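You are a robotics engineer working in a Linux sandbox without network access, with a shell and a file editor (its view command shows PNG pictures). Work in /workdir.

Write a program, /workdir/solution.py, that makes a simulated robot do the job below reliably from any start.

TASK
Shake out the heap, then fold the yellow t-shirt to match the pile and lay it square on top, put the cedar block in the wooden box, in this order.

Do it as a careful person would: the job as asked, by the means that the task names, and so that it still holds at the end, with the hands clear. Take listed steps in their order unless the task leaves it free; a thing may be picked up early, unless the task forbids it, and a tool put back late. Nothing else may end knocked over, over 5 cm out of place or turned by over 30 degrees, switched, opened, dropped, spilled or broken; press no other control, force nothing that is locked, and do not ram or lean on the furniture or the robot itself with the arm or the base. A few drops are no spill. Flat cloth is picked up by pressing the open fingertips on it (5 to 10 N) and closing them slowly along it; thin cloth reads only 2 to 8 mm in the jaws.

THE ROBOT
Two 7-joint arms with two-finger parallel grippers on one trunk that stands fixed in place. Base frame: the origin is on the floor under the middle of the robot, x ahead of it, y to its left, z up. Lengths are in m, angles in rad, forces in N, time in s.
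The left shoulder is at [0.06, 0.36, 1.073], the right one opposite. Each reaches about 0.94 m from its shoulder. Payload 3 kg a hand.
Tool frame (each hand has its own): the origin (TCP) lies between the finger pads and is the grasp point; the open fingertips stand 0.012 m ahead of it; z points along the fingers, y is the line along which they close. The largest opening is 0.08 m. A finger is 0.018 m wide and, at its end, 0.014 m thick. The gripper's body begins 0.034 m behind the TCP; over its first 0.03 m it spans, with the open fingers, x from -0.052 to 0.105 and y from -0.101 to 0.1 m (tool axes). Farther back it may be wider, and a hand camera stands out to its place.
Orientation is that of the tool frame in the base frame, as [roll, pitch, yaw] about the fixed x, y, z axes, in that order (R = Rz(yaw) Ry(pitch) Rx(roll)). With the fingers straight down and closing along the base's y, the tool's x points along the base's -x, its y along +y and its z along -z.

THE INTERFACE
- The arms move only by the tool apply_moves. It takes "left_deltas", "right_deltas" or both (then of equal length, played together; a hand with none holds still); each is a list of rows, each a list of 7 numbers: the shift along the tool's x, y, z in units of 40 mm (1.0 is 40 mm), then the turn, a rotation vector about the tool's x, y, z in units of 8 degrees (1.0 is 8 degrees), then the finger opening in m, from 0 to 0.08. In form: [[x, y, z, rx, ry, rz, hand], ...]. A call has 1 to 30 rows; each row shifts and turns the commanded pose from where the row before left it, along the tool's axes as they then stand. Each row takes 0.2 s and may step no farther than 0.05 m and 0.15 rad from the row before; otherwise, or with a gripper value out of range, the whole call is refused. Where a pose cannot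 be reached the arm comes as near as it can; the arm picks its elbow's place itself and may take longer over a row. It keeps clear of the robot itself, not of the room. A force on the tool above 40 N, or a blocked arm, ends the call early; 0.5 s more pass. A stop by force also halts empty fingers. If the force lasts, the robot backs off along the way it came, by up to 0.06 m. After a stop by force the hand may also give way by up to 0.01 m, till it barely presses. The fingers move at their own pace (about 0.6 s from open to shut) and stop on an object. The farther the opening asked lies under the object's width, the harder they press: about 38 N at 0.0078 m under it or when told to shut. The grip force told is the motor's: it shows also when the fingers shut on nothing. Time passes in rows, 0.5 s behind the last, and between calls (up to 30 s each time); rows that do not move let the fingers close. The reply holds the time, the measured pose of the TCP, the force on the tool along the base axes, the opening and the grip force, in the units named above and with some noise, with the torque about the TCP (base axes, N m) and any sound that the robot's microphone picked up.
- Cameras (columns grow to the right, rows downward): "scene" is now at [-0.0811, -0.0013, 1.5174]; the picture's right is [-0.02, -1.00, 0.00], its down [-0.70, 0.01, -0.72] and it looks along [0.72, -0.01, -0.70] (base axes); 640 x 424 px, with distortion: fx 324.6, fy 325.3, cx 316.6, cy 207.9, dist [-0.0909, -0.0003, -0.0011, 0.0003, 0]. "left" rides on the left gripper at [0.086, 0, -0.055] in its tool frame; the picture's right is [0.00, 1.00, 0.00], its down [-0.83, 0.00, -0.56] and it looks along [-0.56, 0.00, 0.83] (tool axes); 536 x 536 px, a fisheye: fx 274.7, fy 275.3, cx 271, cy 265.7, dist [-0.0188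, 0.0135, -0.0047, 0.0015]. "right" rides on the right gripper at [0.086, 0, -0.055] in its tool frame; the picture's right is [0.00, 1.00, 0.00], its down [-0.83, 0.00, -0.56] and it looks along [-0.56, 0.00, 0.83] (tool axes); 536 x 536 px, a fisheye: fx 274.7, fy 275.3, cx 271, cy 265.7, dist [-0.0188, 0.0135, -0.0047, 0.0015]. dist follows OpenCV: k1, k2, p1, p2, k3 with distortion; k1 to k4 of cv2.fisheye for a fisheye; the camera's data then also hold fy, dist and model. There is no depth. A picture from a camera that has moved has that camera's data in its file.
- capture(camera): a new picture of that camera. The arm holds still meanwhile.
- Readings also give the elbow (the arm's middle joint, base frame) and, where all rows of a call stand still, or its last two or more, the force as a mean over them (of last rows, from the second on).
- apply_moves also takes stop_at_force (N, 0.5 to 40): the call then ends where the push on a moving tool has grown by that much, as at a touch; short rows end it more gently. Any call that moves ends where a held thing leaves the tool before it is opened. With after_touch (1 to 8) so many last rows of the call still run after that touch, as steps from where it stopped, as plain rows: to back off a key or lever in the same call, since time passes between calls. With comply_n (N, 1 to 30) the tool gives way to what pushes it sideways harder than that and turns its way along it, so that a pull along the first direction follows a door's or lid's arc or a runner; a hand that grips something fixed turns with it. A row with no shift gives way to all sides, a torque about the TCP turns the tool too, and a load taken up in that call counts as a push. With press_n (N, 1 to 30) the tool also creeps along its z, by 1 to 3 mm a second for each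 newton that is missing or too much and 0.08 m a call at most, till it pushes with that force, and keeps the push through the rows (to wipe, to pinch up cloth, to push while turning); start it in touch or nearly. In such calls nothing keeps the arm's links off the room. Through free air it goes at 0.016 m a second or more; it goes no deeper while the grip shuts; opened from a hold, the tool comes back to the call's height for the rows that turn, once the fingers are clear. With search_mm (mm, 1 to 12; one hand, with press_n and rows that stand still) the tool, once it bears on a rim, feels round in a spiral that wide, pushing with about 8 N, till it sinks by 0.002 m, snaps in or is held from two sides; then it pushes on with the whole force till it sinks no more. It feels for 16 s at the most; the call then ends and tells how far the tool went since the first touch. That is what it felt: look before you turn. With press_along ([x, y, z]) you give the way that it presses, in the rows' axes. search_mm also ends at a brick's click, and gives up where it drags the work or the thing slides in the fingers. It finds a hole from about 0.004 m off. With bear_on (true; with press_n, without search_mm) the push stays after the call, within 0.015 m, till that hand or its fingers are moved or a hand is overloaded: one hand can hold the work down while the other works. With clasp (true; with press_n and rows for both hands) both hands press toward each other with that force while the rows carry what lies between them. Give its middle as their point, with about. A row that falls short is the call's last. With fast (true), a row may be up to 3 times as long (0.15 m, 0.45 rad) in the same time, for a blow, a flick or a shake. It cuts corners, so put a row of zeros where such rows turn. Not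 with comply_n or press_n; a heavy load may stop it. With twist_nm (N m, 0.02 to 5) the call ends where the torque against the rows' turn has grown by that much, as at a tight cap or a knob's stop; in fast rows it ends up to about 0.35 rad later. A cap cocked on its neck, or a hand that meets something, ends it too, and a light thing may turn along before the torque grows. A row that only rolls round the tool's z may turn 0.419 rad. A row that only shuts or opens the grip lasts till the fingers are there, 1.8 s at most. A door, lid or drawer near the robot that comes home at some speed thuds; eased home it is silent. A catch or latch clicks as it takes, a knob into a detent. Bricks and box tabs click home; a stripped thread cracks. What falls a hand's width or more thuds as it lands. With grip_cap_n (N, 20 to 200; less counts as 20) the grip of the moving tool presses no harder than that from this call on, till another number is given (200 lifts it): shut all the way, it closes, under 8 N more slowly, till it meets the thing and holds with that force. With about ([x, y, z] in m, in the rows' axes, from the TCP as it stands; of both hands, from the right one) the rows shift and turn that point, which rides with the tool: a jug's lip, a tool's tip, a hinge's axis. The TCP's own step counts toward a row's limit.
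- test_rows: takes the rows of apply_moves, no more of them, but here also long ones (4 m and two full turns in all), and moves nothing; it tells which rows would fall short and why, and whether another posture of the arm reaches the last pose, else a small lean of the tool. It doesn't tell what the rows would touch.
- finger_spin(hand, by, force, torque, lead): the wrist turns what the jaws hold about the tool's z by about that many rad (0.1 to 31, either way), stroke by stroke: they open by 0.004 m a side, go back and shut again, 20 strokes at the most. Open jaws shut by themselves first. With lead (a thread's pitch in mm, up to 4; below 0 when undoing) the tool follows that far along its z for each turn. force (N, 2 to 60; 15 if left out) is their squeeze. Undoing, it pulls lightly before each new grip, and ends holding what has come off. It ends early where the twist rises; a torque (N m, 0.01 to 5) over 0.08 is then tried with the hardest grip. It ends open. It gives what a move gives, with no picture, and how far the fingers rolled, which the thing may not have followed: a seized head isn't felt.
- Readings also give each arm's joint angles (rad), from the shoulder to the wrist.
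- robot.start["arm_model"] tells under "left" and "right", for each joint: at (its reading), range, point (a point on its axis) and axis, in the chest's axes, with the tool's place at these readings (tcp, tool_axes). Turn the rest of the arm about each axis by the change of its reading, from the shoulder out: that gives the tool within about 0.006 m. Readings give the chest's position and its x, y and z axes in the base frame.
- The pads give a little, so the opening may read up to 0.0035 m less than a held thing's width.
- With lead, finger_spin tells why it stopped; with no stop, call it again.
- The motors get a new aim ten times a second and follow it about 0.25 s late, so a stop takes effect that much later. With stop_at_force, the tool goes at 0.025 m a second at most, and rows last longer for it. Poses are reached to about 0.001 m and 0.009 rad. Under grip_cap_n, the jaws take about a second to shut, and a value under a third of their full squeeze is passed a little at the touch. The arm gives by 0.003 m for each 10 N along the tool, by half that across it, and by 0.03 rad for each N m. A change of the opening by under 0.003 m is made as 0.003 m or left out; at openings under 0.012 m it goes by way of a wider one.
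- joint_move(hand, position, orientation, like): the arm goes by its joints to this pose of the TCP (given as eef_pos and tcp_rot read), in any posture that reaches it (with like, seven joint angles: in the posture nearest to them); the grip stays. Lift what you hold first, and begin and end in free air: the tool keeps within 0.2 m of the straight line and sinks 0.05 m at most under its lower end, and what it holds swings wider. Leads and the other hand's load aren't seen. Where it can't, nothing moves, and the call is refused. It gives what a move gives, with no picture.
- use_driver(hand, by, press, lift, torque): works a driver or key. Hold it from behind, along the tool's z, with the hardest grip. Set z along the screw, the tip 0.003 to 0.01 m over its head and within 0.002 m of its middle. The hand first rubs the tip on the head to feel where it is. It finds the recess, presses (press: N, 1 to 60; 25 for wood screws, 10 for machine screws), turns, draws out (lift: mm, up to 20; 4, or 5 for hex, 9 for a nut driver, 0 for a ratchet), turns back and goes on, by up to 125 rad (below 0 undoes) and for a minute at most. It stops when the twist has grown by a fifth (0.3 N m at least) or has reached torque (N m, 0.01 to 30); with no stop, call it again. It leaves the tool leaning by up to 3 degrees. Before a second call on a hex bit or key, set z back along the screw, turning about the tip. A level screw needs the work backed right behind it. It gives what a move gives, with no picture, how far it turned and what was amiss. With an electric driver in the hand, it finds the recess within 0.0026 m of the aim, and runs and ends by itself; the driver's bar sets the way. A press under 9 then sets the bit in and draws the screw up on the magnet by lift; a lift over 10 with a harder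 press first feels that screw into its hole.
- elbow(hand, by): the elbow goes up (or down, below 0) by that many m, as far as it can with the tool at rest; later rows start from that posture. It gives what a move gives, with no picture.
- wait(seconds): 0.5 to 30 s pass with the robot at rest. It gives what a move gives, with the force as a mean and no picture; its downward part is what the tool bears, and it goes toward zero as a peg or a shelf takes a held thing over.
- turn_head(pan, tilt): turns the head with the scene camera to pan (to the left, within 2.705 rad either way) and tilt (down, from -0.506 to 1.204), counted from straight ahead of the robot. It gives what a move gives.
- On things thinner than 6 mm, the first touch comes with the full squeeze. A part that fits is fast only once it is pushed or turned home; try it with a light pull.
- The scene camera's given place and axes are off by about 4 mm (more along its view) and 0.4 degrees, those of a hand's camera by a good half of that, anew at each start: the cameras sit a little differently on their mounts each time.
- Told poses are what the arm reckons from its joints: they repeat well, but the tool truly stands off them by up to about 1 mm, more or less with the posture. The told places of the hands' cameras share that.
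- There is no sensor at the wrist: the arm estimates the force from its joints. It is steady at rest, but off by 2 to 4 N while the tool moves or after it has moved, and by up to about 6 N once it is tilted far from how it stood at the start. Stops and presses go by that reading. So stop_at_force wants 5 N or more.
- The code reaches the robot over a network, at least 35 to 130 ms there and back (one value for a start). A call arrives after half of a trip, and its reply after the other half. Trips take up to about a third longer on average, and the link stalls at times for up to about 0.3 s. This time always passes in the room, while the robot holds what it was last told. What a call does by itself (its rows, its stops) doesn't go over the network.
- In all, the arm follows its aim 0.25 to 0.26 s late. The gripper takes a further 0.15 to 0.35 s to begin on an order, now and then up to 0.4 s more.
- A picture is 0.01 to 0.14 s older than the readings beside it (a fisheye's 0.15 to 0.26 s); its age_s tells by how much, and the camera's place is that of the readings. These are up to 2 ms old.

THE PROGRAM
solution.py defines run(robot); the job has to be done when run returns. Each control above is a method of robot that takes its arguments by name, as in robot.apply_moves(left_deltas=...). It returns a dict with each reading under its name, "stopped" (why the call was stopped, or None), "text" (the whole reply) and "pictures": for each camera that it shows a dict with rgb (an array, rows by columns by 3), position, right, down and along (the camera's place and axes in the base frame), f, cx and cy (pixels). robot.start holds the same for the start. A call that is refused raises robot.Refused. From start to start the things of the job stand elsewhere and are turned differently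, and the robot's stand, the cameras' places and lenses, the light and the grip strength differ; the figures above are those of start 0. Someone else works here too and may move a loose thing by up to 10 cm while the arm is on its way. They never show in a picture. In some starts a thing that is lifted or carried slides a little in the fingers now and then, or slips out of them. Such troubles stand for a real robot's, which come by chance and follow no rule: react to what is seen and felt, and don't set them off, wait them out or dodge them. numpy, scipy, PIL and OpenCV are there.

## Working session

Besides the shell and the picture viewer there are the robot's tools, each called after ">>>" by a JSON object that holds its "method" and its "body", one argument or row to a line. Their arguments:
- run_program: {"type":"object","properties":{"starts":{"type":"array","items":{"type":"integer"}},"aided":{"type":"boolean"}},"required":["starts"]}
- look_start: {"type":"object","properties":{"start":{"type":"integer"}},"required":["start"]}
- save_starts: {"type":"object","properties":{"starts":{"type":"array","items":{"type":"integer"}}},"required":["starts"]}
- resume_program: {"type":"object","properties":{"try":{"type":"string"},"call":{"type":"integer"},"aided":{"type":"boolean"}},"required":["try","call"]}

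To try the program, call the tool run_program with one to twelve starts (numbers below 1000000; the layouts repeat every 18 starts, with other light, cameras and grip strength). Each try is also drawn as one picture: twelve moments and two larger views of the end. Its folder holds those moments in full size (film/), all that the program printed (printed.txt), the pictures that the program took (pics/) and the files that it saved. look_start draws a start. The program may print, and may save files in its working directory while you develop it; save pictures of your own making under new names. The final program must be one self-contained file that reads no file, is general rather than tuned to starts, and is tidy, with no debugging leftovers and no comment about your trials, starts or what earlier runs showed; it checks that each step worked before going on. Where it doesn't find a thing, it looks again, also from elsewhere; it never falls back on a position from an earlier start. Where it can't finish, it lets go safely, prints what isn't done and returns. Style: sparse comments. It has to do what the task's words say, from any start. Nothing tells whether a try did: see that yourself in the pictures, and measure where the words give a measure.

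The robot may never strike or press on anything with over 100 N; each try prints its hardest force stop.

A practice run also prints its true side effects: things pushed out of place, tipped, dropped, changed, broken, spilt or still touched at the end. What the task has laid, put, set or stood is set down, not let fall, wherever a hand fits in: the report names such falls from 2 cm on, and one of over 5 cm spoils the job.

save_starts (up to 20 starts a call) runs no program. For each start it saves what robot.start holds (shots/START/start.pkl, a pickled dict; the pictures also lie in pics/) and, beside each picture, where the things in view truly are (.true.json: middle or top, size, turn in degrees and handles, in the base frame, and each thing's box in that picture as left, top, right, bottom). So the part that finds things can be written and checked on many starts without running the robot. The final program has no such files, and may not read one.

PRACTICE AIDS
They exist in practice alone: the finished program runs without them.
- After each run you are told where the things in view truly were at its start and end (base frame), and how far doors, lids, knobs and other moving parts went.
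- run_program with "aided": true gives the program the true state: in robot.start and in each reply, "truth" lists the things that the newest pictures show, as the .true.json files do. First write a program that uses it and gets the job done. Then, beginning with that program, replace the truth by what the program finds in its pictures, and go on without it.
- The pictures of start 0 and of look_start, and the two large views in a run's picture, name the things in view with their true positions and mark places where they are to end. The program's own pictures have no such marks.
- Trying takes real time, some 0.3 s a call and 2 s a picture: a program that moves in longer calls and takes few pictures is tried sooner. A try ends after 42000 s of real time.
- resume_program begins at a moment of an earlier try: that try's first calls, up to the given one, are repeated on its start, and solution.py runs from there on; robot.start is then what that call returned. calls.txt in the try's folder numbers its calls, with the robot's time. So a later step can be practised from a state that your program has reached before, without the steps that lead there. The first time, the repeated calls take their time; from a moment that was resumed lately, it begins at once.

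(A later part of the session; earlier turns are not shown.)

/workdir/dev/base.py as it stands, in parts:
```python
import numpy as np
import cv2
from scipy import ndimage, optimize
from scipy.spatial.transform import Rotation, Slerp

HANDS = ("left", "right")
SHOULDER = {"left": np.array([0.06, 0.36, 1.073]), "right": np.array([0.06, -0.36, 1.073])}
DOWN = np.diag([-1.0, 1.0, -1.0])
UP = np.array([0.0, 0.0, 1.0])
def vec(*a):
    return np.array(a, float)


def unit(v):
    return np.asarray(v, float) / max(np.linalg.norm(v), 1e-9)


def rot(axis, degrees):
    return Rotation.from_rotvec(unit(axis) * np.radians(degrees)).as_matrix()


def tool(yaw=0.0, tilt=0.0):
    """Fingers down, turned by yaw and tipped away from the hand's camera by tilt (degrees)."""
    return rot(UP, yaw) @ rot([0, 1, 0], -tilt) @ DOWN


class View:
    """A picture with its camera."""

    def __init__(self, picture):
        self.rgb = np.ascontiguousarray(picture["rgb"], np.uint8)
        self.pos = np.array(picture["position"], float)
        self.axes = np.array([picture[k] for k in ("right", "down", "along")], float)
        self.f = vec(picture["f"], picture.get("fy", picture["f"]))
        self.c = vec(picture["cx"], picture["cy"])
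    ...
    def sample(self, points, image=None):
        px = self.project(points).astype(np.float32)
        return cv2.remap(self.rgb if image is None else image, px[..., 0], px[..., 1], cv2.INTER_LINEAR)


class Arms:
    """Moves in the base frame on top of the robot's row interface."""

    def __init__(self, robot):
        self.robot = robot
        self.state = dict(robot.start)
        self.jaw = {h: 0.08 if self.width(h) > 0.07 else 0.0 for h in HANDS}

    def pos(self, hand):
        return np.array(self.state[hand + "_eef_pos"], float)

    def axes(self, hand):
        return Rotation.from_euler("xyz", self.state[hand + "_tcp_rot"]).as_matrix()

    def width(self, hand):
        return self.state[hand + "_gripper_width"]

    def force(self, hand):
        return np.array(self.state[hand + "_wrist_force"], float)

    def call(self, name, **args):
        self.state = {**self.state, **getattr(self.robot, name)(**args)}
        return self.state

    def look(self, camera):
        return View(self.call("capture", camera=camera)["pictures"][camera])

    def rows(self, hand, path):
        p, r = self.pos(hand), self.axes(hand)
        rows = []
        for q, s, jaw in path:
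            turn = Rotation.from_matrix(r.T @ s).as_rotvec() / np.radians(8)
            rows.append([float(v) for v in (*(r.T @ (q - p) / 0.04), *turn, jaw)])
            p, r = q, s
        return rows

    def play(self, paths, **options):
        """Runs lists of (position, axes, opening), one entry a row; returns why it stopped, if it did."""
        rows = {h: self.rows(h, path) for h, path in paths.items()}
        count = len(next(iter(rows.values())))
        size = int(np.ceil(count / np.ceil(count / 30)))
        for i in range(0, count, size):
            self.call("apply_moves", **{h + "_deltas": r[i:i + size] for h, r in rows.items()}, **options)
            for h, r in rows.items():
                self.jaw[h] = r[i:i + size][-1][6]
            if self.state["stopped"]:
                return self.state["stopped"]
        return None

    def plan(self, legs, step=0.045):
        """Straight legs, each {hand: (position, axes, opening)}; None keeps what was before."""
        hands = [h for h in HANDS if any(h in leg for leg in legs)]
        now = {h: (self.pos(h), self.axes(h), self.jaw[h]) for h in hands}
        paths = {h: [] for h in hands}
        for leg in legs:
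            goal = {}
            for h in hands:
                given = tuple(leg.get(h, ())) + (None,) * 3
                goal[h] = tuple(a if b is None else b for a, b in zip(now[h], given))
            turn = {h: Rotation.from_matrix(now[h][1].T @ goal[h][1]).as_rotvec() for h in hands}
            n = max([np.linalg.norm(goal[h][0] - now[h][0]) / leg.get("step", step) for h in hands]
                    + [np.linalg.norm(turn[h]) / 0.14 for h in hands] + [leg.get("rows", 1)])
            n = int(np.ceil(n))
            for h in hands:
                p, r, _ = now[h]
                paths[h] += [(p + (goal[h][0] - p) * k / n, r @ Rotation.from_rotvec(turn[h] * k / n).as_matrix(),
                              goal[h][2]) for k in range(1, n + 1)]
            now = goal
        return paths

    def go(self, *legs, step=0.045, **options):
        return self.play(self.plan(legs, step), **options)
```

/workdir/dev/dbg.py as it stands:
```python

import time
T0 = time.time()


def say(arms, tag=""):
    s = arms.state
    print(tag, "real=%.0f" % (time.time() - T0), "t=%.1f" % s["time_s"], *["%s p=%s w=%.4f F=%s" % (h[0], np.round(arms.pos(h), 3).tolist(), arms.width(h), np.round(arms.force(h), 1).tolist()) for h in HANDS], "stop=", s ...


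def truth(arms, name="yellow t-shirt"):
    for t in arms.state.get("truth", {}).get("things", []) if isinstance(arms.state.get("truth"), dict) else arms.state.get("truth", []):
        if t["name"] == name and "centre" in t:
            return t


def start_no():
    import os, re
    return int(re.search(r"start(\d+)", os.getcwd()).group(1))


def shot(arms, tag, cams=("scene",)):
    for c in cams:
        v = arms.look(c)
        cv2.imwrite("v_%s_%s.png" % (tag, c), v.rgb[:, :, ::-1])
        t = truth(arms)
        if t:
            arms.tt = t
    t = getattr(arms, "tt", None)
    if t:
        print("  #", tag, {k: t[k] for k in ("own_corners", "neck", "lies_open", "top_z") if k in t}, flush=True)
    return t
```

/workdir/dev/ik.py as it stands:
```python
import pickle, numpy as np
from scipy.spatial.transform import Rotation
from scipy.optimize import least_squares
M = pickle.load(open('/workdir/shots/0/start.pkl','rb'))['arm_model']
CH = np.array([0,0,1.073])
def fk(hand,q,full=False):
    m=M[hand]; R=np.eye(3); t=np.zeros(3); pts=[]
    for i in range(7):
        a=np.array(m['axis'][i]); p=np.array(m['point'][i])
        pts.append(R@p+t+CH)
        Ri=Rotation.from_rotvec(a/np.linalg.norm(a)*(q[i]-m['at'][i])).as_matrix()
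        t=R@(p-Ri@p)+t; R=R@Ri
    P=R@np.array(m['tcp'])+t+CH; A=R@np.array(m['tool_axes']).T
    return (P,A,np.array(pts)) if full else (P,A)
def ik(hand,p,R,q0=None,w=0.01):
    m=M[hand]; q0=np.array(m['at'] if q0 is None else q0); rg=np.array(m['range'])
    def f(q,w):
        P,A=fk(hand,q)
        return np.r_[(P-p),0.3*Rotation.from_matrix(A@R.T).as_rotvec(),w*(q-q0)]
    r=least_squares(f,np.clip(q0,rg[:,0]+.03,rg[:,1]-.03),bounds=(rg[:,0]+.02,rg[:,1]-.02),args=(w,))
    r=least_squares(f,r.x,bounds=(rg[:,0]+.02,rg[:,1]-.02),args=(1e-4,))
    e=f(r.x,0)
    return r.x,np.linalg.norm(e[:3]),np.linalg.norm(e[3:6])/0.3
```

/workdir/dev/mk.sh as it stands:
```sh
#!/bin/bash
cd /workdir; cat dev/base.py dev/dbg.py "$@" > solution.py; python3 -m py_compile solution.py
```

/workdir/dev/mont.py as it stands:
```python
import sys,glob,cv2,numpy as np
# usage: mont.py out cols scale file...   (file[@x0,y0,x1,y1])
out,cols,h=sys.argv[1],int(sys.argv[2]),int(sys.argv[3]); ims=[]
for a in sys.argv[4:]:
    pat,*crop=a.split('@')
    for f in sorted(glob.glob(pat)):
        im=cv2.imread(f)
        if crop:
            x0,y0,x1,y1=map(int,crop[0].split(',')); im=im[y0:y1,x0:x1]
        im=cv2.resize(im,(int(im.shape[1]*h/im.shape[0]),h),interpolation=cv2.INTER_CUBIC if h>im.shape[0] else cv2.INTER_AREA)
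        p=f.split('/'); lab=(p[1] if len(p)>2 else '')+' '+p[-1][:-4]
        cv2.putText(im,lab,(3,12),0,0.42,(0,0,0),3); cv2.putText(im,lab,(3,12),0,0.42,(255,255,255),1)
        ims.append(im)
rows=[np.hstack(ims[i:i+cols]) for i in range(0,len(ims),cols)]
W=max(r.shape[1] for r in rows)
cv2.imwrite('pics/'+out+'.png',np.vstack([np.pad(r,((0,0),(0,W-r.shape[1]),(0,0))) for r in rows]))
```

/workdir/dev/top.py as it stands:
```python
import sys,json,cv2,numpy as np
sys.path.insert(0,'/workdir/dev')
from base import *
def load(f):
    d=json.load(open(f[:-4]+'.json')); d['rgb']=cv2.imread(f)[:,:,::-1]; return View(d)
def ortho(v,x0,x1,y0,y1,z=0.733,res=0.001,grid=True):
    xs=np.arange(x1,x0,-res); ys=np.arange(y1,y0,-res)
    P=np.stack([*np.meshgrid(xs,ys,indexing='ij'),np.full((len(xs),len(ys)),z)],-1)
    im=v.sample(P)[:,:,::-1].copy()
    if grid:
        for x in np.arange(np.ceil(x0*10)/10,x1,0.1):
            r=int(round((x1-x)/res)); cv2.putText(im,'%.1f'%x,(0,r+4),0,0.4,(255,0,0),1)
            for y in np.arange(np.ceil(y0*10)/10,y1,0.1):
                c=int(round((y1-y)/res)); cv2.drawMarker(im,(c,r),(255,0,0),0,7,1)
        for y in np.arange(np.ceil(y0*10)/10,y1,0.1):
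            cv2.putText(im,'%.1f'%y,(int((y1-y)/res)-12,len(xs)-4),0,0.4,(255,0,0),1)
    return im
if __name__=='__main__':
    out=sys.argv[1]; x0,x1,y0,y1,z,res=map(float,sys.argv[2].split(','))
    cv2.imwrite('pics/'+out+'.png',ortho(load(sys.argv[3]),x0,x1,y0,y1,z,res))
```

View /workdir/pics/m.png

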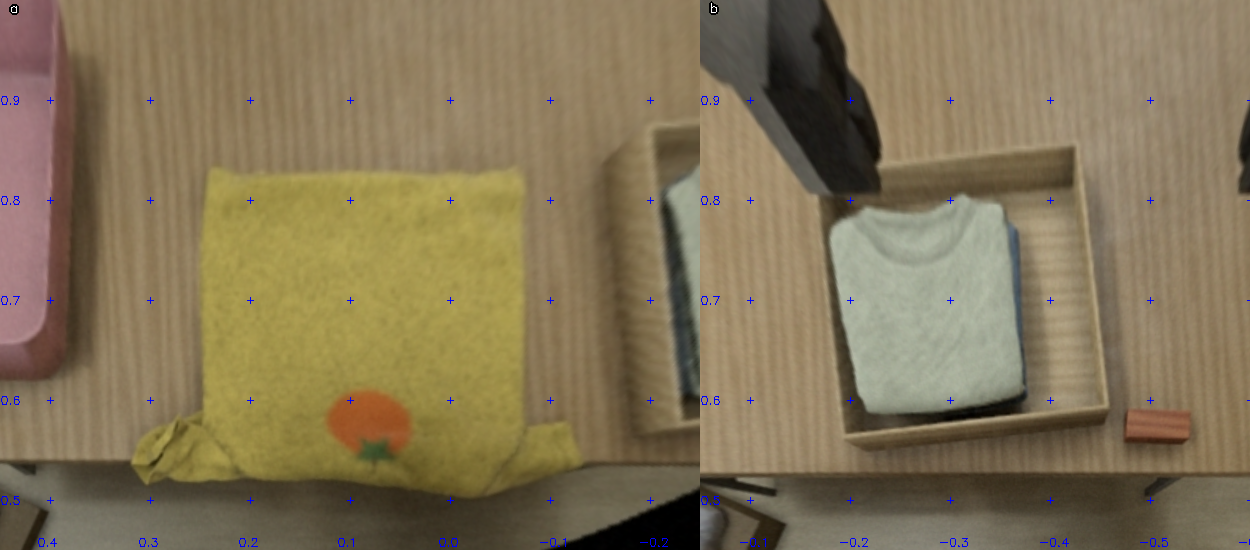

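```bash
cd /workdir
python3 - <<'EOF'
s=open('/workdir/dev/dbg.py').read()
s=s.replace('import time\nT0 = time.time()\n','''import time, builtins
T0 = time.time()


def print(*a, **k):
    with open("log.txt", "a") as f:
        builtins.print(*a, file=f)
''')
s+='''

def run_no():
    import os
    return int(os.path.basename(os.getcwd()).split("_")[0])
'''
s=s.replace('''        cv2.imwrite("v_%s_%s.png" % (tag, c), v.rgb[:, :, ::-1])
''','''        cv2.imwrite("v_%s_%s.png" % (tag, c), v.rgb[:, :, ::-1])
        import json
        json.dump({k: (np.asarray(x).tolist() if k != "model" else x) for k, x in arms.state["pictures"][c].items() if k != "rgb"}, open("v_%s_%s.json" % (tag, c), "w"))
''')
open('/workdir/dev/dbg.py','w').write(s)
EOF
cat > dev/ex.py <<'EOF'

TZ = 0.73
SIDE = {"left": 1, "right": -1}


def leaned(hand, p, R, limit=0.775):
    d = (p - SHOULDER[hand]) * vec(1, 1, 0)
    angle = np.interp(np.linalg.norm(d), [limit - 0.03, limit + 0.05, limit + 0.09], [0, 25, 42])
    return rot(np.cross(d, UP), angle) @ R


def pinch(A, grips, press=7, tag="pinch", top=0.018):
    """grips: {hand: (point, axes, opening)}"""
    A.go({h: (vec(p[0], p[1], TZ + 0.08), R, w) for h, (p, R, w) in grips.items()},
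         {**{h: (vec(p[0], p[1], TZ + top),) for h, (p, R, w) in grips.items()}, "step": 0.035})
    say(A, tag + "-down")
    A.play({h: [(A.pos(h), A.axes(h), w)] * 3 + [(A.pos(h), A.axes(h), 0.0)] for h, (p, R, w) in grips.items()}, press_n=press)
    say(A, tag + "-shut")


def shake2(A, n=2, amp=0.1):
    paths = {}
    for h in HANDS:
        p, R = A.pos(h), A.axes(h)
        paths[h] = [(p + amp * UP, R, 0.0), (p, R, 0.0)] * n
    A.play(paths, fast=True)
    say(A, "shake")
EOF
cat > dev/e3.py <<'EOF'

def run(robot):
    A = Arms(robot)
    v = run_no() % 3
    print("variant", v, time.strftime("%H:%M:%S"))
    yc, edge = 0.09, 0.54

    def both(x, z, h, w=0.0, yaw=90):
        out = {}
        for hand, s in SIDE.items():
            p = vec(x, yc + s * h, z)
            out[hand] = (p, leaned(hand, p, tool(-s * yaw)), w)
        return out
    h = 0.207
    A.go(both(edge + 0.04, 1.08, h), {**both(edge + 0.04, 1.01, h), "step": 0.03}, both(edge + 0.27, 0.80, h), both(edge + 0.27, 0.80, h, 0.05))
    say(A, "laid")
    A.go(both(edge + 0.22, 0.9, h, 0.05), both(edge + 0.02, 1.0, 0.17, 0.05, 0), step=0.09, fast=True)
    t = shot(A, "1laid", ("scene", "left"))
    oc = np.array(t["own_corners"])
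    hem = {"left": oc[:2][np.argmax(oc[:2, 1])], "right": oc[:2][np.argmin(oc[:2, 1])]}
    grips = {}
    for hand, s in SIDE.items():
        if v == 0:
            grips[hand] = (hem[hand] + vec(0.012, -s * 0.015, 0), tool(-s * 90), 0.04)
        elif v == 1:
            grips[hand] = (hem[hand] + vec(0.02, -s * 0.005, 0), tool(0), 0.04)
        else:
            grips[hand] = (hem[hand] + vec(0.015, -s * 0.055, 0), tool(-s * 90), 0.05)
    pinch(A, grips)
    A.go({hand: (A.pos(hand) + 0.05 * UP,) for hand in HANDS})
    shot(A, "2held", ("scene", "left", "right"))
    yc = (A.pos("left")[1] + A.pos("right")[1]) / 2
    h = (A.pos("left")[1] - A.pos("right")[1]) / 2
    yaw = 0 if v == 1 else 90
    A.go(both(edge + 0.1, 1.0, h, yaw=yaw), both(edge + 0.05, 1.22, h, yaw=yaw), step=0.07, fast=True)
    shot(A, "3hang", ("scene",))
    shake2(A)
    shot(A, "4shaken", ("scene",))
    A.go(both(edge + 0.33, 1.22, h, yaw=yaw), both(edge + 0.33, 1.12, h, yaw=yaw), both(edge + 0.0, 0.80, h, yaw=yaw))
    say(A, "laid2")
    shot(A, "5down", ("scene",))
    A.go(both(edge + 0.0, 0.76, h, yaw=yaw), both(edge + 0.0, 0.76, h, 0.04, yaw=yaw))
    A.go(both(edge - 0.02, 0.85, h, 0.04, yaw=yaw), {"left": (vec(0.72, 0.1, 1.1), tool(0, 30), 0.08), "right": (vec(0.4, -0.4, 1.1), tool(0, 20), 0.08)}, step=0.09, fast=True)
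    say(A, "end")
    shot(A, "6end", ("scene", "left"))
EOF
dev/mk.sh dev/ex.py dev/e3.py
```

```text
(no output)
```

>>> {"method": "resume_program", "body": {
  "try": "005_start3",
  "call": 14,
  "aided": true
}}

```text
start 3: the program ran to its end; ended at 59 s after 20 calls; force stops 0; side effects: none; picture: runs/006_start3/film.png
truly, at the start (base frame, m): yellow t-shirt middle [0.699, 0.177, 0.762], its own corners (two of the hem, then the upper outer ends) [[0.695, 0.256, 0.731], [0.704, 0.184, 0.731], [0.601, 0.128, 0.731], [0.776, 0.232, 0.731]], the middle of its top edge [0.677, 0.093, 0.735], 20% lying open; cedar block middle [0.59, -0.517, 0.74], turned -92.0 degrees; wooden box top [0.719, -0.307, 0.735], turned -84.0 degrees; folded green t-shirt middle [0.709, -0.274, 0.766], turned -82.0 degrees; wooden box middle [0.719, -0.307, 0.75], turned -84.0 degrees; folded blue t-shirt middle [0.722, -0.276, 0.745], turned -85.0 degrees
truly, at the end (base frame, m): yellow t-shirt middle [0.649, 0.108, 0.737], its own corners (two of the hem, then the upper outer ends) [[0.567, -0.062, 0.732], [0.566, 0.247, 0.732], [0.711, 0.26, 0.731], [0.703, -0.08, 0.731]], the middle of its top edge [0.812, 0.115, 0.735], 64% lying open; cedar block middle [0.59, -0.517, 0.74], turned -92.0 degrees; wooden box top [0.719, -0.307, 0.735], turned -84.0 degrees
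```

>>> {"method": "resume_program", "body": {
  "try": "005_start3",
  "call": 14,
  "aided": true
}}

```text
start 3: the program ran to its end; ended at 56 s after 20 calls; force stops 0; side effects: none; picture: runs/007_start3/film.png
truly, at the start (base frame, m): yellow t-shirt middle [0.699, 0.177, 0.762], its own corners (two of the hem, then the upper outer ends) [[0.695, 0.256, 0.731], [0.704, 0.184, 0.731], [0.601, 0.128, 0.731], [0.776, 0.232, 0.731]], the middle of its top edge [0.677, 0.093, 0.735], 20% lying open; cedar block middle [0.59, -0.517, 0.74], turned -92.0 degrees; wooden box top [0.719, -0.307, 0.735], turned -84.0 degrees; folded green t-shirt middle [0.709, -0.274, 0.766], turned -82.0 degrees; wooden box middle [0.719, -0.307, 0.75], turned -84.0 degrees; folded blue t-shirt middle [0.722, -0.276, 0.745], turned -85.0 degrees
truly, at the end (base frame, m): yellow t-shirt middle [0.634, 0.094, 0.711], its own corners (two of the hem, then the upper outer ends) [[0.547, -0.062, 0.587], [0.549, 0.226, 0.58], [0.703, 0.255, 0.731], [0.707, -0.063, 0.731]], the middle of its top edge [0.809, 0.102, 0.732], 63% lying open; cedar block middle [0.59, -0.517, 0.74], turned -92.0 degrees; wooden box top [0.719, -0.307, 0.735], turned -84.0 degrees
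```

```bash
cd /workdir; for r in 006 007; do grep -v '#' runs/${r}_start3/log.txt | cut -c1-175; done; A=""; for r in 006 007; do R=runs/${r}_start3; A="$A $R/v_1laid_scene.png@200,170,420,340 $R/v_2held_left.png@100,130,440,470 $R/v_3hang_scene.png@170,130,470,400 $R/v_5down_scene.png@170,130,470,400 $R/v_6end_left.png@80,0,460,300"; done; python3 dev/mont.py m 5 300 $A
```

```text
variant 0 03:23:16
laid real=881 t=29.2 l p=[0.81, 0.298, 0.8] w=0.0503 F=[-0.9, -0.2, 1.2] r p=[0.81, -0.112, 0.801] w=0.0500 F=[-0.1, -0.5, -0.9] stop= None
pinch-down real=913 t=36.3 l p=[0.64, 0.242, 0.749] w=0.0405 F=[-1.1, -0.5, 1.2] r p=[0.612, -0.042, 0.748] w=0.0399 F=[-0.4, -0.4, -0.5] stop= None
pinch-shut real=1144 t=42.5 l p=[0.64, 0.241, 0.747] w=0.0030 F=[0.1, 1.1, 7.4] r p=[0.613, -0.042, 0.746] w=0.0042 F=[-1.8, -0.2, 6.9] stop= None
shake real=1314 t=48.5 l p=[0.59, 0.242, 1.22] w=0.0029 F=[-0.6, -0.9, 1.6] r p=[0.592, -0.04, 1.221] w=0.0042 F=[-0.3, 0.1, -0.8] stop= None
laid2 real=1339 t=50.8 l p=[0.863, 0.242, 1.222] w=0.0029 F=[0.1, -1.0, 0.4] r p=[0.868, -0.043, 1.222] w=0.0040 F=[-2.6, -0.2, 0.2] stop= None
end real=1405 t=58.9 l p=[0.721, 0.099, 1.099] w=0.0798 F=[0.5, -0.2, -0.5] r p=[0.4, -0.4, 1.101] w=0.0798 F=[-1.1, 1.1, -0.8] stop= None
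variant 1 03:37:07
laid real=94 t=29.2 l p=[0.81, 0.298, 0.8] w=0.0503 F=[-0.9, -0.6, 1.2] r p=[0.81, -0.113, 0.801] w=0.0500 F=[-0.4, -0.2, -0.9] stop= None
pinch-down real=112 t=34.8 l p=[0.636, 0.235, 0.749] w=0.0405 F=[-1.1, -0.5, 1.7] r p=[0.619, -0.055, 0.748] w=0.0399 F=[-1.3, 0.6, 0.4] stop= None
pinch-shut real=198 t=41.0 l p=[0.637, 0.233, 0.746] w=0.0046 F=[-0.5, -3.2, 7.1] r p=[0.62, -0.054, 0.745] w=0.0023 F=[-1.1, 0.7, 6.7] stop= None
shake real=278 t=46.6 l p=[0.59, 0.234, 1.222] w=0.0044 F=[-0.3, -2.7, -0.2] r p=[0.588, -0.054, 1.222] w=0.0023 F=[-1.2, 0.3, -1.0] stop= None
laid2 real=312 t=49.0 l p=[0.865, 0.235, 1.22] w=0.0042 F=[0.3, -1.9, 0.5] r p=[0.87, -0.056, 1.218] w=0.0023 F=[-1.4, 1.8, -0.6] stop= None
end real=422 t=56.2 l p=[0.722, 0.101, 1.099] w=0.0800 F=[1.9, -1.4, -1.3] r p=[0.402, -0.399, 1.101] w=0.0800 F=[-0.3, -0.5, -1.2] stop= None
```

View /workdir/pics/m.png

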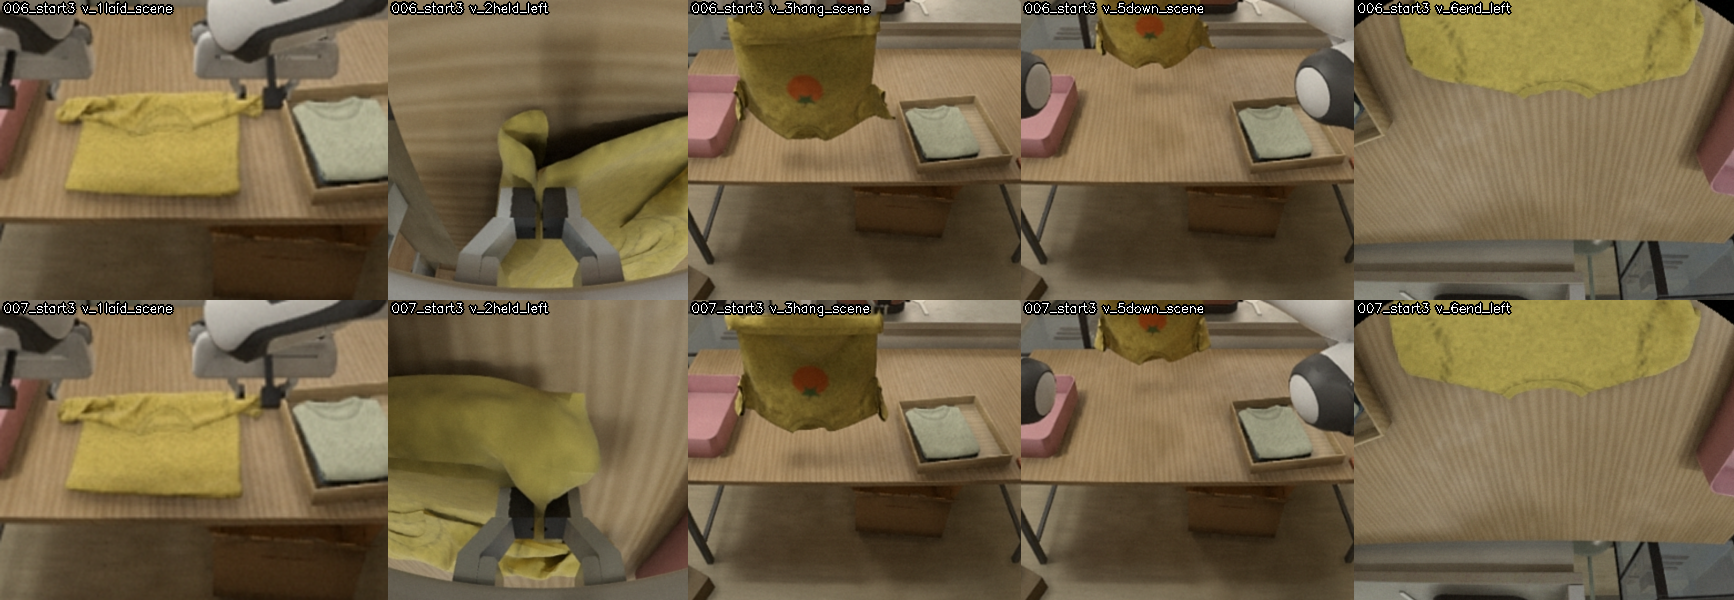

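```bash
cd /workdir && grep '#' runs/006_start3/log.txt | cut -c1-200; ls -la --time-style=full-iso runs/007_start3 | head -8; python3 dev/top.py a 0.5,0.95,-0.2,0.4,0.733,0.001 runs/006_start3/v_6end_left.png;  python3 dev/top.py b 0.5,0.95,-0.2,0.4,0.733,0.001 runs/006_start3/v_1laid_scene.png; python3 dev/mont.py m 2 450 pics/a.png pics/b.png runs/006_start3/v_3hang_scene.png@200,80,440,290 runs/006_start3/v_6end_scene.png@200,150,460,350
```

```text
  # 1laid {'own_corners': [[0.6, -0.058, 0.731], [0.628, 0.257, 0.732], [0.77, 0.296, 0.736], [0.819, -0.141, 0.746]], 'neck': [0.752, 0.088, 0.736], 'lies_open': 0.64, 'top_z': 0.763}
  # 2held {'own_corners': [[0.611, -0.06, 0.744], [0.641, 0.254, 0.732], [0.765, 0.303, 0.736], [0.809, -0.143, 0.741]], 'neck': [0.732, 0.089, 0.736], 'lies_open': 0.57, 'top_z': 0.792}
  # 3hang {'own_corners': [[0.58, -0.059, 1.172], [0.573, 0.253, 1.147], [0.57, 0.275, 0.927], [0.575, -0.101, 0.928]], 'neck': [0.577, 0.118, 0.861], 'lies_open': 0.14, 'top_z': 1.221}
  # 4shaken {'own_corners': [[0.582, -0.059, 1.173], [0.574, 0.253, 1.147], [0.577, 0.267, 0.926], [0.572, -0.095, 0.927]], 'neck': [0.598, 0.117, 0.861], 'lies_open': 0.15, 'top_z': 1.222}
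  # 5down {'own_corners': [[0.869, -0.052, 1.173], [0.852, 0.25, 1.147], [0.871, 0.257, 0.928], [0.896, -0.094, 0.937]], 'neck': [0.919, 0.109, 0.87], 'lies_open': 0.19, 'top_z': 1.226}
  # 6end {'own_corners': [[0.567, -0.062, 0.732], [0.566, 0.247, 0.732], [0.711, 0.26, 0.731], [0.703, -0.08, 0.731]], 'neck': [0.812, 0.115, 0.735], 'lies_open': 0.64, 'top_z': 0.77}
total 5484
drwxr-xr-x  4 agent agent    4096 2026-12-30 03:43:56.434272306 +0000 .
drwxr-xr-x 17 agent agent    4096 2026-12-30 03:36:29.774292365 +0000 ..
-rw-r--r--  1 agent agent     670 1970-01-01 00:00:00.000000000 +0000 calls.txt
drwxr-xr-x  2 agent agent    4096 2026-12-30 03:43:56.422272306 +0000 film
-rw-r--r--  1 agent agent 1487477 1970-01-01 00:00:00.000000000 +0000 film.png
-rw-r--r--  1 agent agent    1996 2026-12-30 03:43:37.411312622 +0000 log.txt
drwxr-xr-x  2 agent agent    4096 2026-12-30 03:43:37.377614916 +0000 pics
```

View /workdir/pics/m.png

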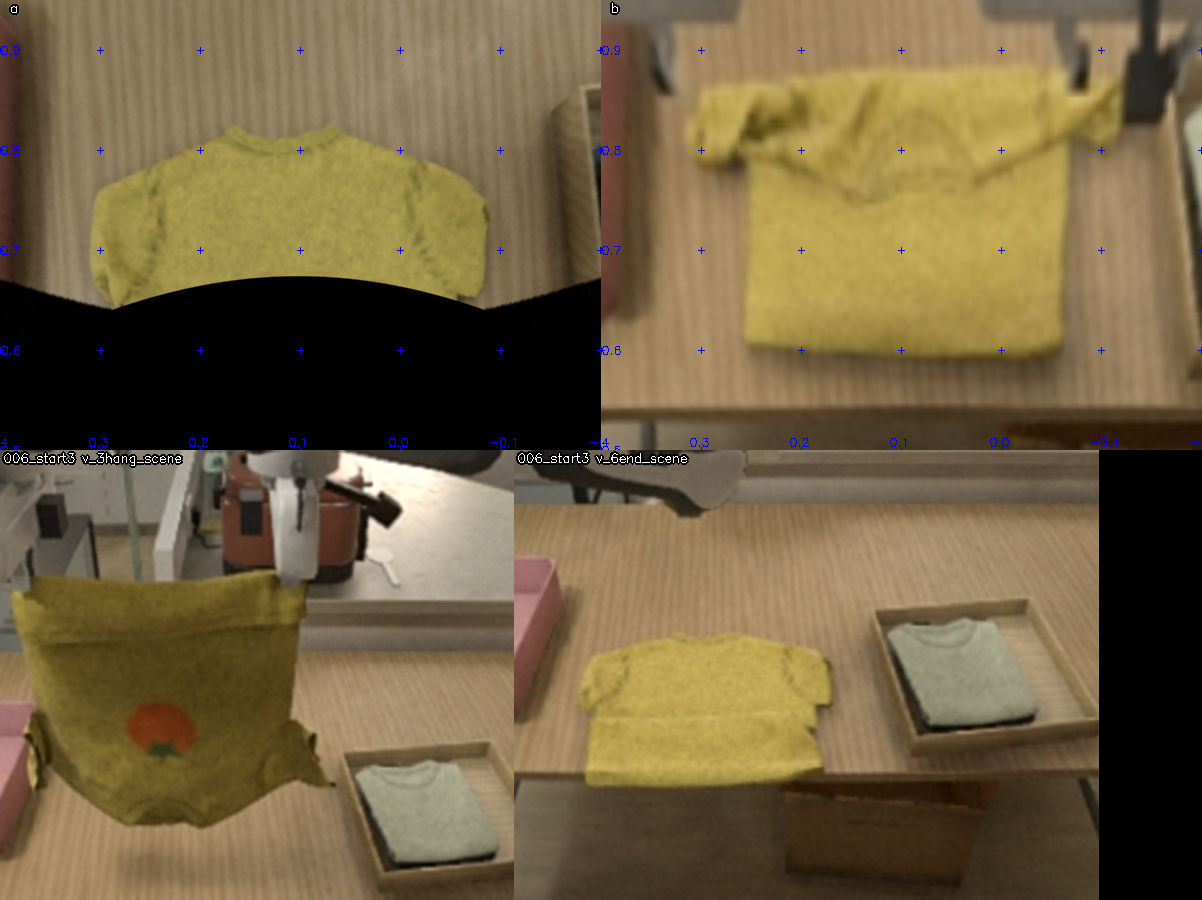

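```bash
cd /workdir
A=""; for s in 3 8 13; do R=runs/005_start$s; A="$A $R/v_2shaken_scene.png@270,150,390,320 $R/v_2shaken_right.png"; done; python3 dev/mont.py m 6 380 $A
```

```text
(no output)
```

View /workdir/pics/m.png

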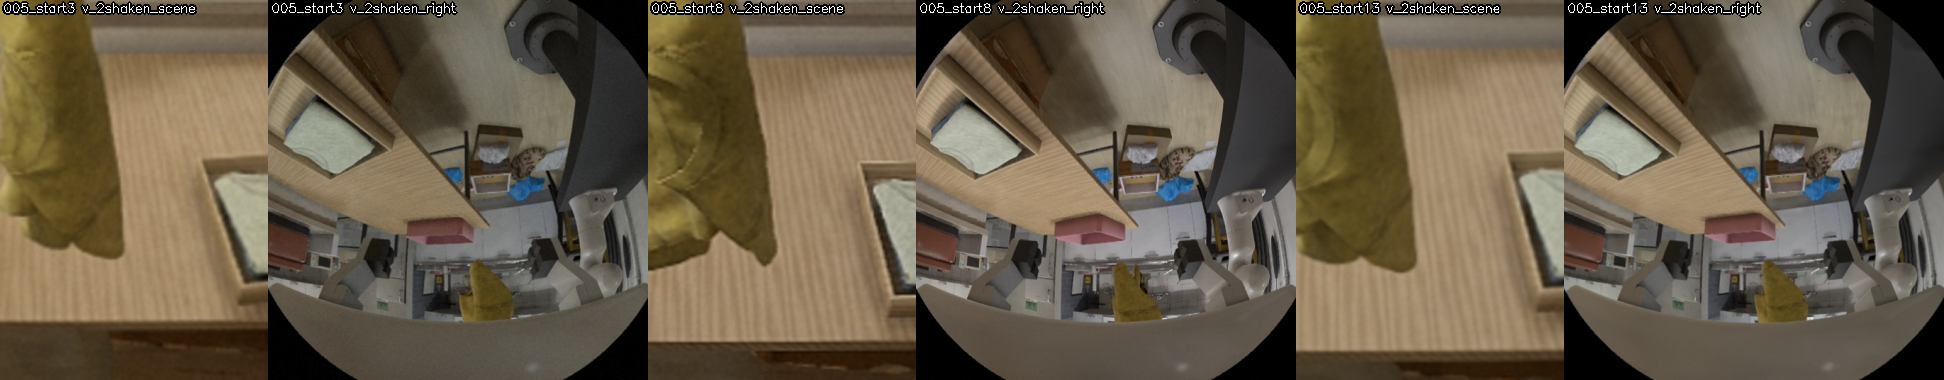

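```bash
cd /workdir && python3 - <<'EOF'
s=open('dev/base.py').read()
head=s[:s.index('class Arms:')]
head=head.replace('''import numpy as np
import cv2
from scipy import ndimage, optimize
from scipy.spatial.transform import Rotation, Slerp
''','''from collections import namedtuple

import cv2
import numpy as np
from scipy import ndimage, optimize
from scipy.spatial.transform import Rotation
''')
head=head.replace('''SHOULDER =''','''SIDE = {"left": 1, "right": -1}
OTHER = {"left": "right", "right": "left"}
SHOULDER =''')
i=head.index('def rot('); j=head.index('class View')
head=head[:i]+'''def heading(v):
    return float(np.degrees(np.arctan2(v[1], v[0])))


def toward(degrees):
    return vec(np.cos(np.radians(degrees)), np.sin(np.radians(degrees)))


def wrap(degrees):
    return (degrees + 180.0) % 360.0 - 180.0


def tool(yaw, lean):
    """Fingers down and turned by yaw, then tipped toward lean (x, y), by its length in degrees."""
    tip = Rotation.from_rotvec(np.radians(vec(lean[1], -lean[0], 0.0)))
    return (tip * Rotation.from_euler("z", yaw, degrees=True)).as_matrix() @ DOWN


def stretch(hand, point, lean):
    """Distance from the shoulder to the wrist."""
    z, d = tool(0.0, lean)[:, 2], point - SHOULDER[hand]
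    return np.hypot(d @ z - 0.207, np.linalg.norm(d - (d @ z) * z) - 0.088)


def within_reach(hand, point, lean):
    """Tips the fingers outward as far as needed, and failing that draws the point in."""
    out = unit((point - SHOULDER[hand])[:2])
    options = [lean + out * extra for extra in np.arange(0.0, max(70.0 - lean @ out, 1.0), 0.5)]
    for option in options:
        if stretch(hand, point, option) <= 0.70:
            return point, option
    best = min(options, key=lambda option: stretch(hand, point, option))
    return point - vec(1, 0, 0) * 1.3 * max(stretch(hand, point, best) - 0.708, 0.0), best


def wrist_room(hand, point, yaw):
    """Degrees left to the nearer stop of the last joint."""
    turn = SIDE[hand] * (yaw - heading(point - SHOULDER[hand]))
    return min(turn + 208.0, 118.0 - turn)


Pose = namedtuple("Pose", "at yaw lean jaw", defaults=(None,) * 4)


'''+head[j:]
arms='''class Arms:
    """Moves in the base frame on top of the robot's row interface."""

    def __init__(self, robot):
        self.robot = robot
        self.state = dict(robot.start)
        self.aim = {h: self.measured(h, 0.08 if self.width(h) > 0.07 else 0.0) for h in HANDS}

    def pos(self, hand):
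        return np.array(self.state[hand + "_eef_pos"], float)

    def axes(self, hand):
        return Rotation.from_euler("xyz", self.state[hand + "_tcp_rot"]).as_matrix()

    def width(self, hand):
        return self.state[hand + "_gripper_width"]

    def force(self, hand):
        return np.array(self.state[hand + "_wrist_force"], float)

    def measured(self, hand, jaw):
        axes = self.axes(hand)
        lean = unit(axes[:2, 2]) * np.degrees(np.arccos(np.clip(-axes[2, 2], -1, 1)))
        middle = heading(self.pos(hand) - SHOULDER[hand]) - 45.0 * SIDE[hand]
        yaw = heading((tool(0.0, lean) @ DOWN).T @ -axes[:, 0])
        return Pose(self.pos(hand), middle + wrap(yaw - middle), lean, jaw)

    def call(self, name, **args):
        self.state = {**self.state, **getattr(self.robot, name)(**args)}
        return self.state

    def look(self, camera):
        return View(self.call("capture", camera=camera)["pictures"][camera])

    def plan(self, legs, step, turn):
        hands = [h for h in HANDS if any(h in leg for leg in legs)]
        now = {h: self.aim[h]._replace(at=self.pos(h)) for h in hands}
        path = []
        for leg in legs:
            goal = {h: Pose(*(a if b is None else b for a, b in zip(now[h], leg.get(h, Pose())))) for h in hands}
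            count = max([leg.get("rows", 1)] + [np.linalg.norm(goal[h].at - now[h].at) / leg.get("step", step) for h in hands]
                        + [np.hypot(goal[h].yaw - now[h].yaw, np.linalg.norm(goal[h].lean - now[h].lean)) / turn for h in hands])
            count = int(np.ceil(count - 1e-6))
            for k in range(1, count + 1):
                path.append({h: Pose(*(a + (b - a) * k / count for a, b in zip(now[h][:3], goal[h][:3])), goal[h].jaw)
                             for h in hands})
            now = goal
        return path

    def rows(self, path, longest, widest):
        """Rows for each hand, and for each row the index of the pose that it heads for."""
        now = {h: (self.pos(h), self.axes(h)) for h in path[0]}
        rows, index = {h: [] for h in now}, []
        for i, poses in enumerate(path):
            moves = {}
            for h, pose in poses.items():
                at, lean = within_reach(h, pose.at, pose.lean)
                moves[h] = at - now[h][0], Rotation.from_matrix(now[h][1].T @ tool(pose.yaw, lean)).as_rotvec()
            parts = int(np.ceil(max(max(np.linalg.norm(s) / longest, np.linalg.norm(t) / widest) for s, t in moves.values())))
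            parts = max(parts, 1)
            for _ in range(parts):
                index.append(i)
                for h, (shift, turn) in moves.items():
                    at, axes = now[h]
                    row = (*(axes.T @ shift / parts / 0.04), *(np.degrees(turn) / parts / 8), poses[h].jaw)
                    rows[h].append([float(v) for v in row])
                    now[h] = at + shift / parts, axes @ Rotation.from_rotvec(turn / parts).as_matrix()
        return rows, index

    def go(self, *legs, step=0.045, **options):
        """Straight legs, each {hand: Pose}, where None keeps a value. Returns why the move stopped, if it did."""
        scale = 3 if options.get("fast") else 1
        path = self.plan(legs, step, 7.5 * scale)
        for _ in range(8):
            rows, index = self.rows(path, 0.0495 * scale, 0.148 * scale)
            count = int(np.ceil(len(index) / np.ceil(len(index) / 30)))
            last = index[count - 1]
            self.call("apply_moves", **{h + "_deltas": r[:count] for h, r in rows.items()}, **options)
            if self.state["stopped"]:
                self.aim.update({h: self.measured(h, pose.jaw) for h, pose in path[last].items()})
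                return self.state["stopped"]
            off = [max(np.linalg.norm(within_reach(h, p.at, p.lean)[0] - self.pos(h)) for h, p in poses.items())
                   for poses in path[:last + 1]]
            if off[last] > 0.02 and "press_n" not in options:
                last = int(np.argmin(off))
            elif count < len(index) and index[count] == last:
                last -= 1
            if last >= 0:
                self.aim.update(path[last])
            path = path[last + 1:]
            if not path:
                return None
        return "out of reach"
'''
open('dev/base.py','w').write(head+arms)
EOF
cat > dev/colors.py <<'EOF'
import sys,glob; sys.path.insert(0,'/workdir/dev')
from top import *
import json
np.set_printoptions(precision=2,suppress=True)
def lc(px):
    l=np.log(px.astype(float)+4); return np.stack([l[...,1]-l[...,0],l[...,2]-l[...,1]],-1)
for s in range(0,18,2):
  T={t['name']:t for t in json.load(open(f'shots/{s}/pics/000_scene.true.json'))['things'] if 'centre' in t}
  for c in ('scene','left'):
    v=load(f'shots/{s}/pics/000_{c}.png'); h=np.array(T['yellow t-shirt']['centre'])
    def patch(p,r=0.015): 
        g=np.linspace(-r,r,9); P=np.stack([*np.meshgrid(g,g),np.zeros((9,9))],-1)+p; return v.sample(P)
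    tab=patch(h+[0,-0.22,-0.03],0.04); t=np.median(lc(tab),(0,1))
    o=[np.median(lc(patch(p,r)),(0,1))-t for p,r in ((h+[-0.03,0,0.03],.04),(np.array(T['folded green t-shirt']['centre'])+[0,0,.01],.03),(np.array(T['cedar block']['centre']),.008),(h+[0.05,0.3,0],.03))]
    print(s,c,np.median(tab,(0,1)),t,lc(tab).std((0,1)),*o)
EOF
python3 dev/colors.py
```

```text
0 scene [134. 114.  90.] [-0.15 -0.24] [0.01 0.01] [ 0.02 -0.46] [0.18 0.13] [-0.23  0.  ] [-0.13  0.29]
0 left [105.  91.  72.] [-0.13 -0.23] [0.02 0.02] [ 0.04 -0.42] [0.18 0.16] [0.13 0.23] [-0.12  0.32]
2 scene [154. 139. 118.] [-0.1  -0.16] [0.01 0.01] [-0.02 -0.47] [0.17 0.11] [-0.26 -0.04] [-0.14  0.27]
2 left [135. 111.  89.] [-0.18 -0.22] [0.01 0.02] [ 0.03 -0.42] [0.17 0.12] [-0.33 -0.18] [-0.12  0.28]
4 scene [176. 158. 131.] [-0.1  -0.18] [0.01 0.01] [-0.01 -0.44] [0.16 0.12] [-0.23 -0.05] [-0.13  0.26]
4 left [176. 147. 115.] [-0.18 -0.24] [0.01 0.02] [ 0.03 -0.4 ] [0.16 0.13] [0.18 0.24] [-0.12  0.27]
6 scene [146. 125. 103.] [-0.15 -0.18] [0.01 0.01] [-0.03 -0.48] [0.16 0.1 ] [-0.26 -0.07] [-0.14  0.25]
6 left [155. 133. 112.] [-0.15 -0.16] [0.01 0.02] [-0.02 -0.51] [0.15 0.09] [0.15 0.16] [-0.16  0.24]
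8 scene [155. 130. 101.] [-0.17 -0.25] [0.01 0.01] [ 0.03 -0.44] [0.18 0.14] [-0.27 -0.1 ] [-0.13  0.29]
8 left [155. 131. 102.] [-0.17 -0.24] [0.01 0.02] [ 0.03 -0.41] [0.18 0.15] [0.17 0.24] [-0.12  0.3 ]
10 scene [149. 142. 123.] [-0.05 -0.13] [0.01 0.01] [-0.  -0.5] [0.15 0.08] [-0.27 -0.1 ] [-0.14  0.22]
10 left [163. 140. 114.] [-0.14 -0.21] [0.01 0.02] [ 0.03 -0.4 ] [0.17 0.13] [0.14 0.21] [-0.12  0.27]
12 scene [167. 151. 135.] [-0.1  -0.11] [0.01 0.01] [-0.  -0.5] [0.16 0.1 ] [-0.35 -0.12] [-0.13  0.26]
12 left [176. 155. 136.] [-0.12 -0.13] [0.01 0.01] [ 0.   -0.48] [0.15 0.09] [-0.33 -0.18] [-0.14  0.25]
14 scene [170. 151. 121.] [-0.12 -0.21] [0.01 0.01] [-0.04 -0.49] [0.16 0.11] [-0.25 -0.05] [-0.13  0.26]
14 left [193. 169. 138.] [-0.13 -0.2 ] [0.01 0.01] [ 0.02 -0.42] [0.16 0.12] [0.13 0.2 ] [-0.13  0.27]
16 scene [156. 137. 108.] [-0.13 -0.23] [0.01 0.01] [ 0.01 -0.48] [0.17 0.13] [-0.38 -0.29] [-0.13  0.29]
16 left [177. 149. 119.] [-0.16 -0.22] [0.01 0.01] [ 0.02 -0.45] [0.16 0.12] [-0.33 -0.16] [-0.13  0.28]
```

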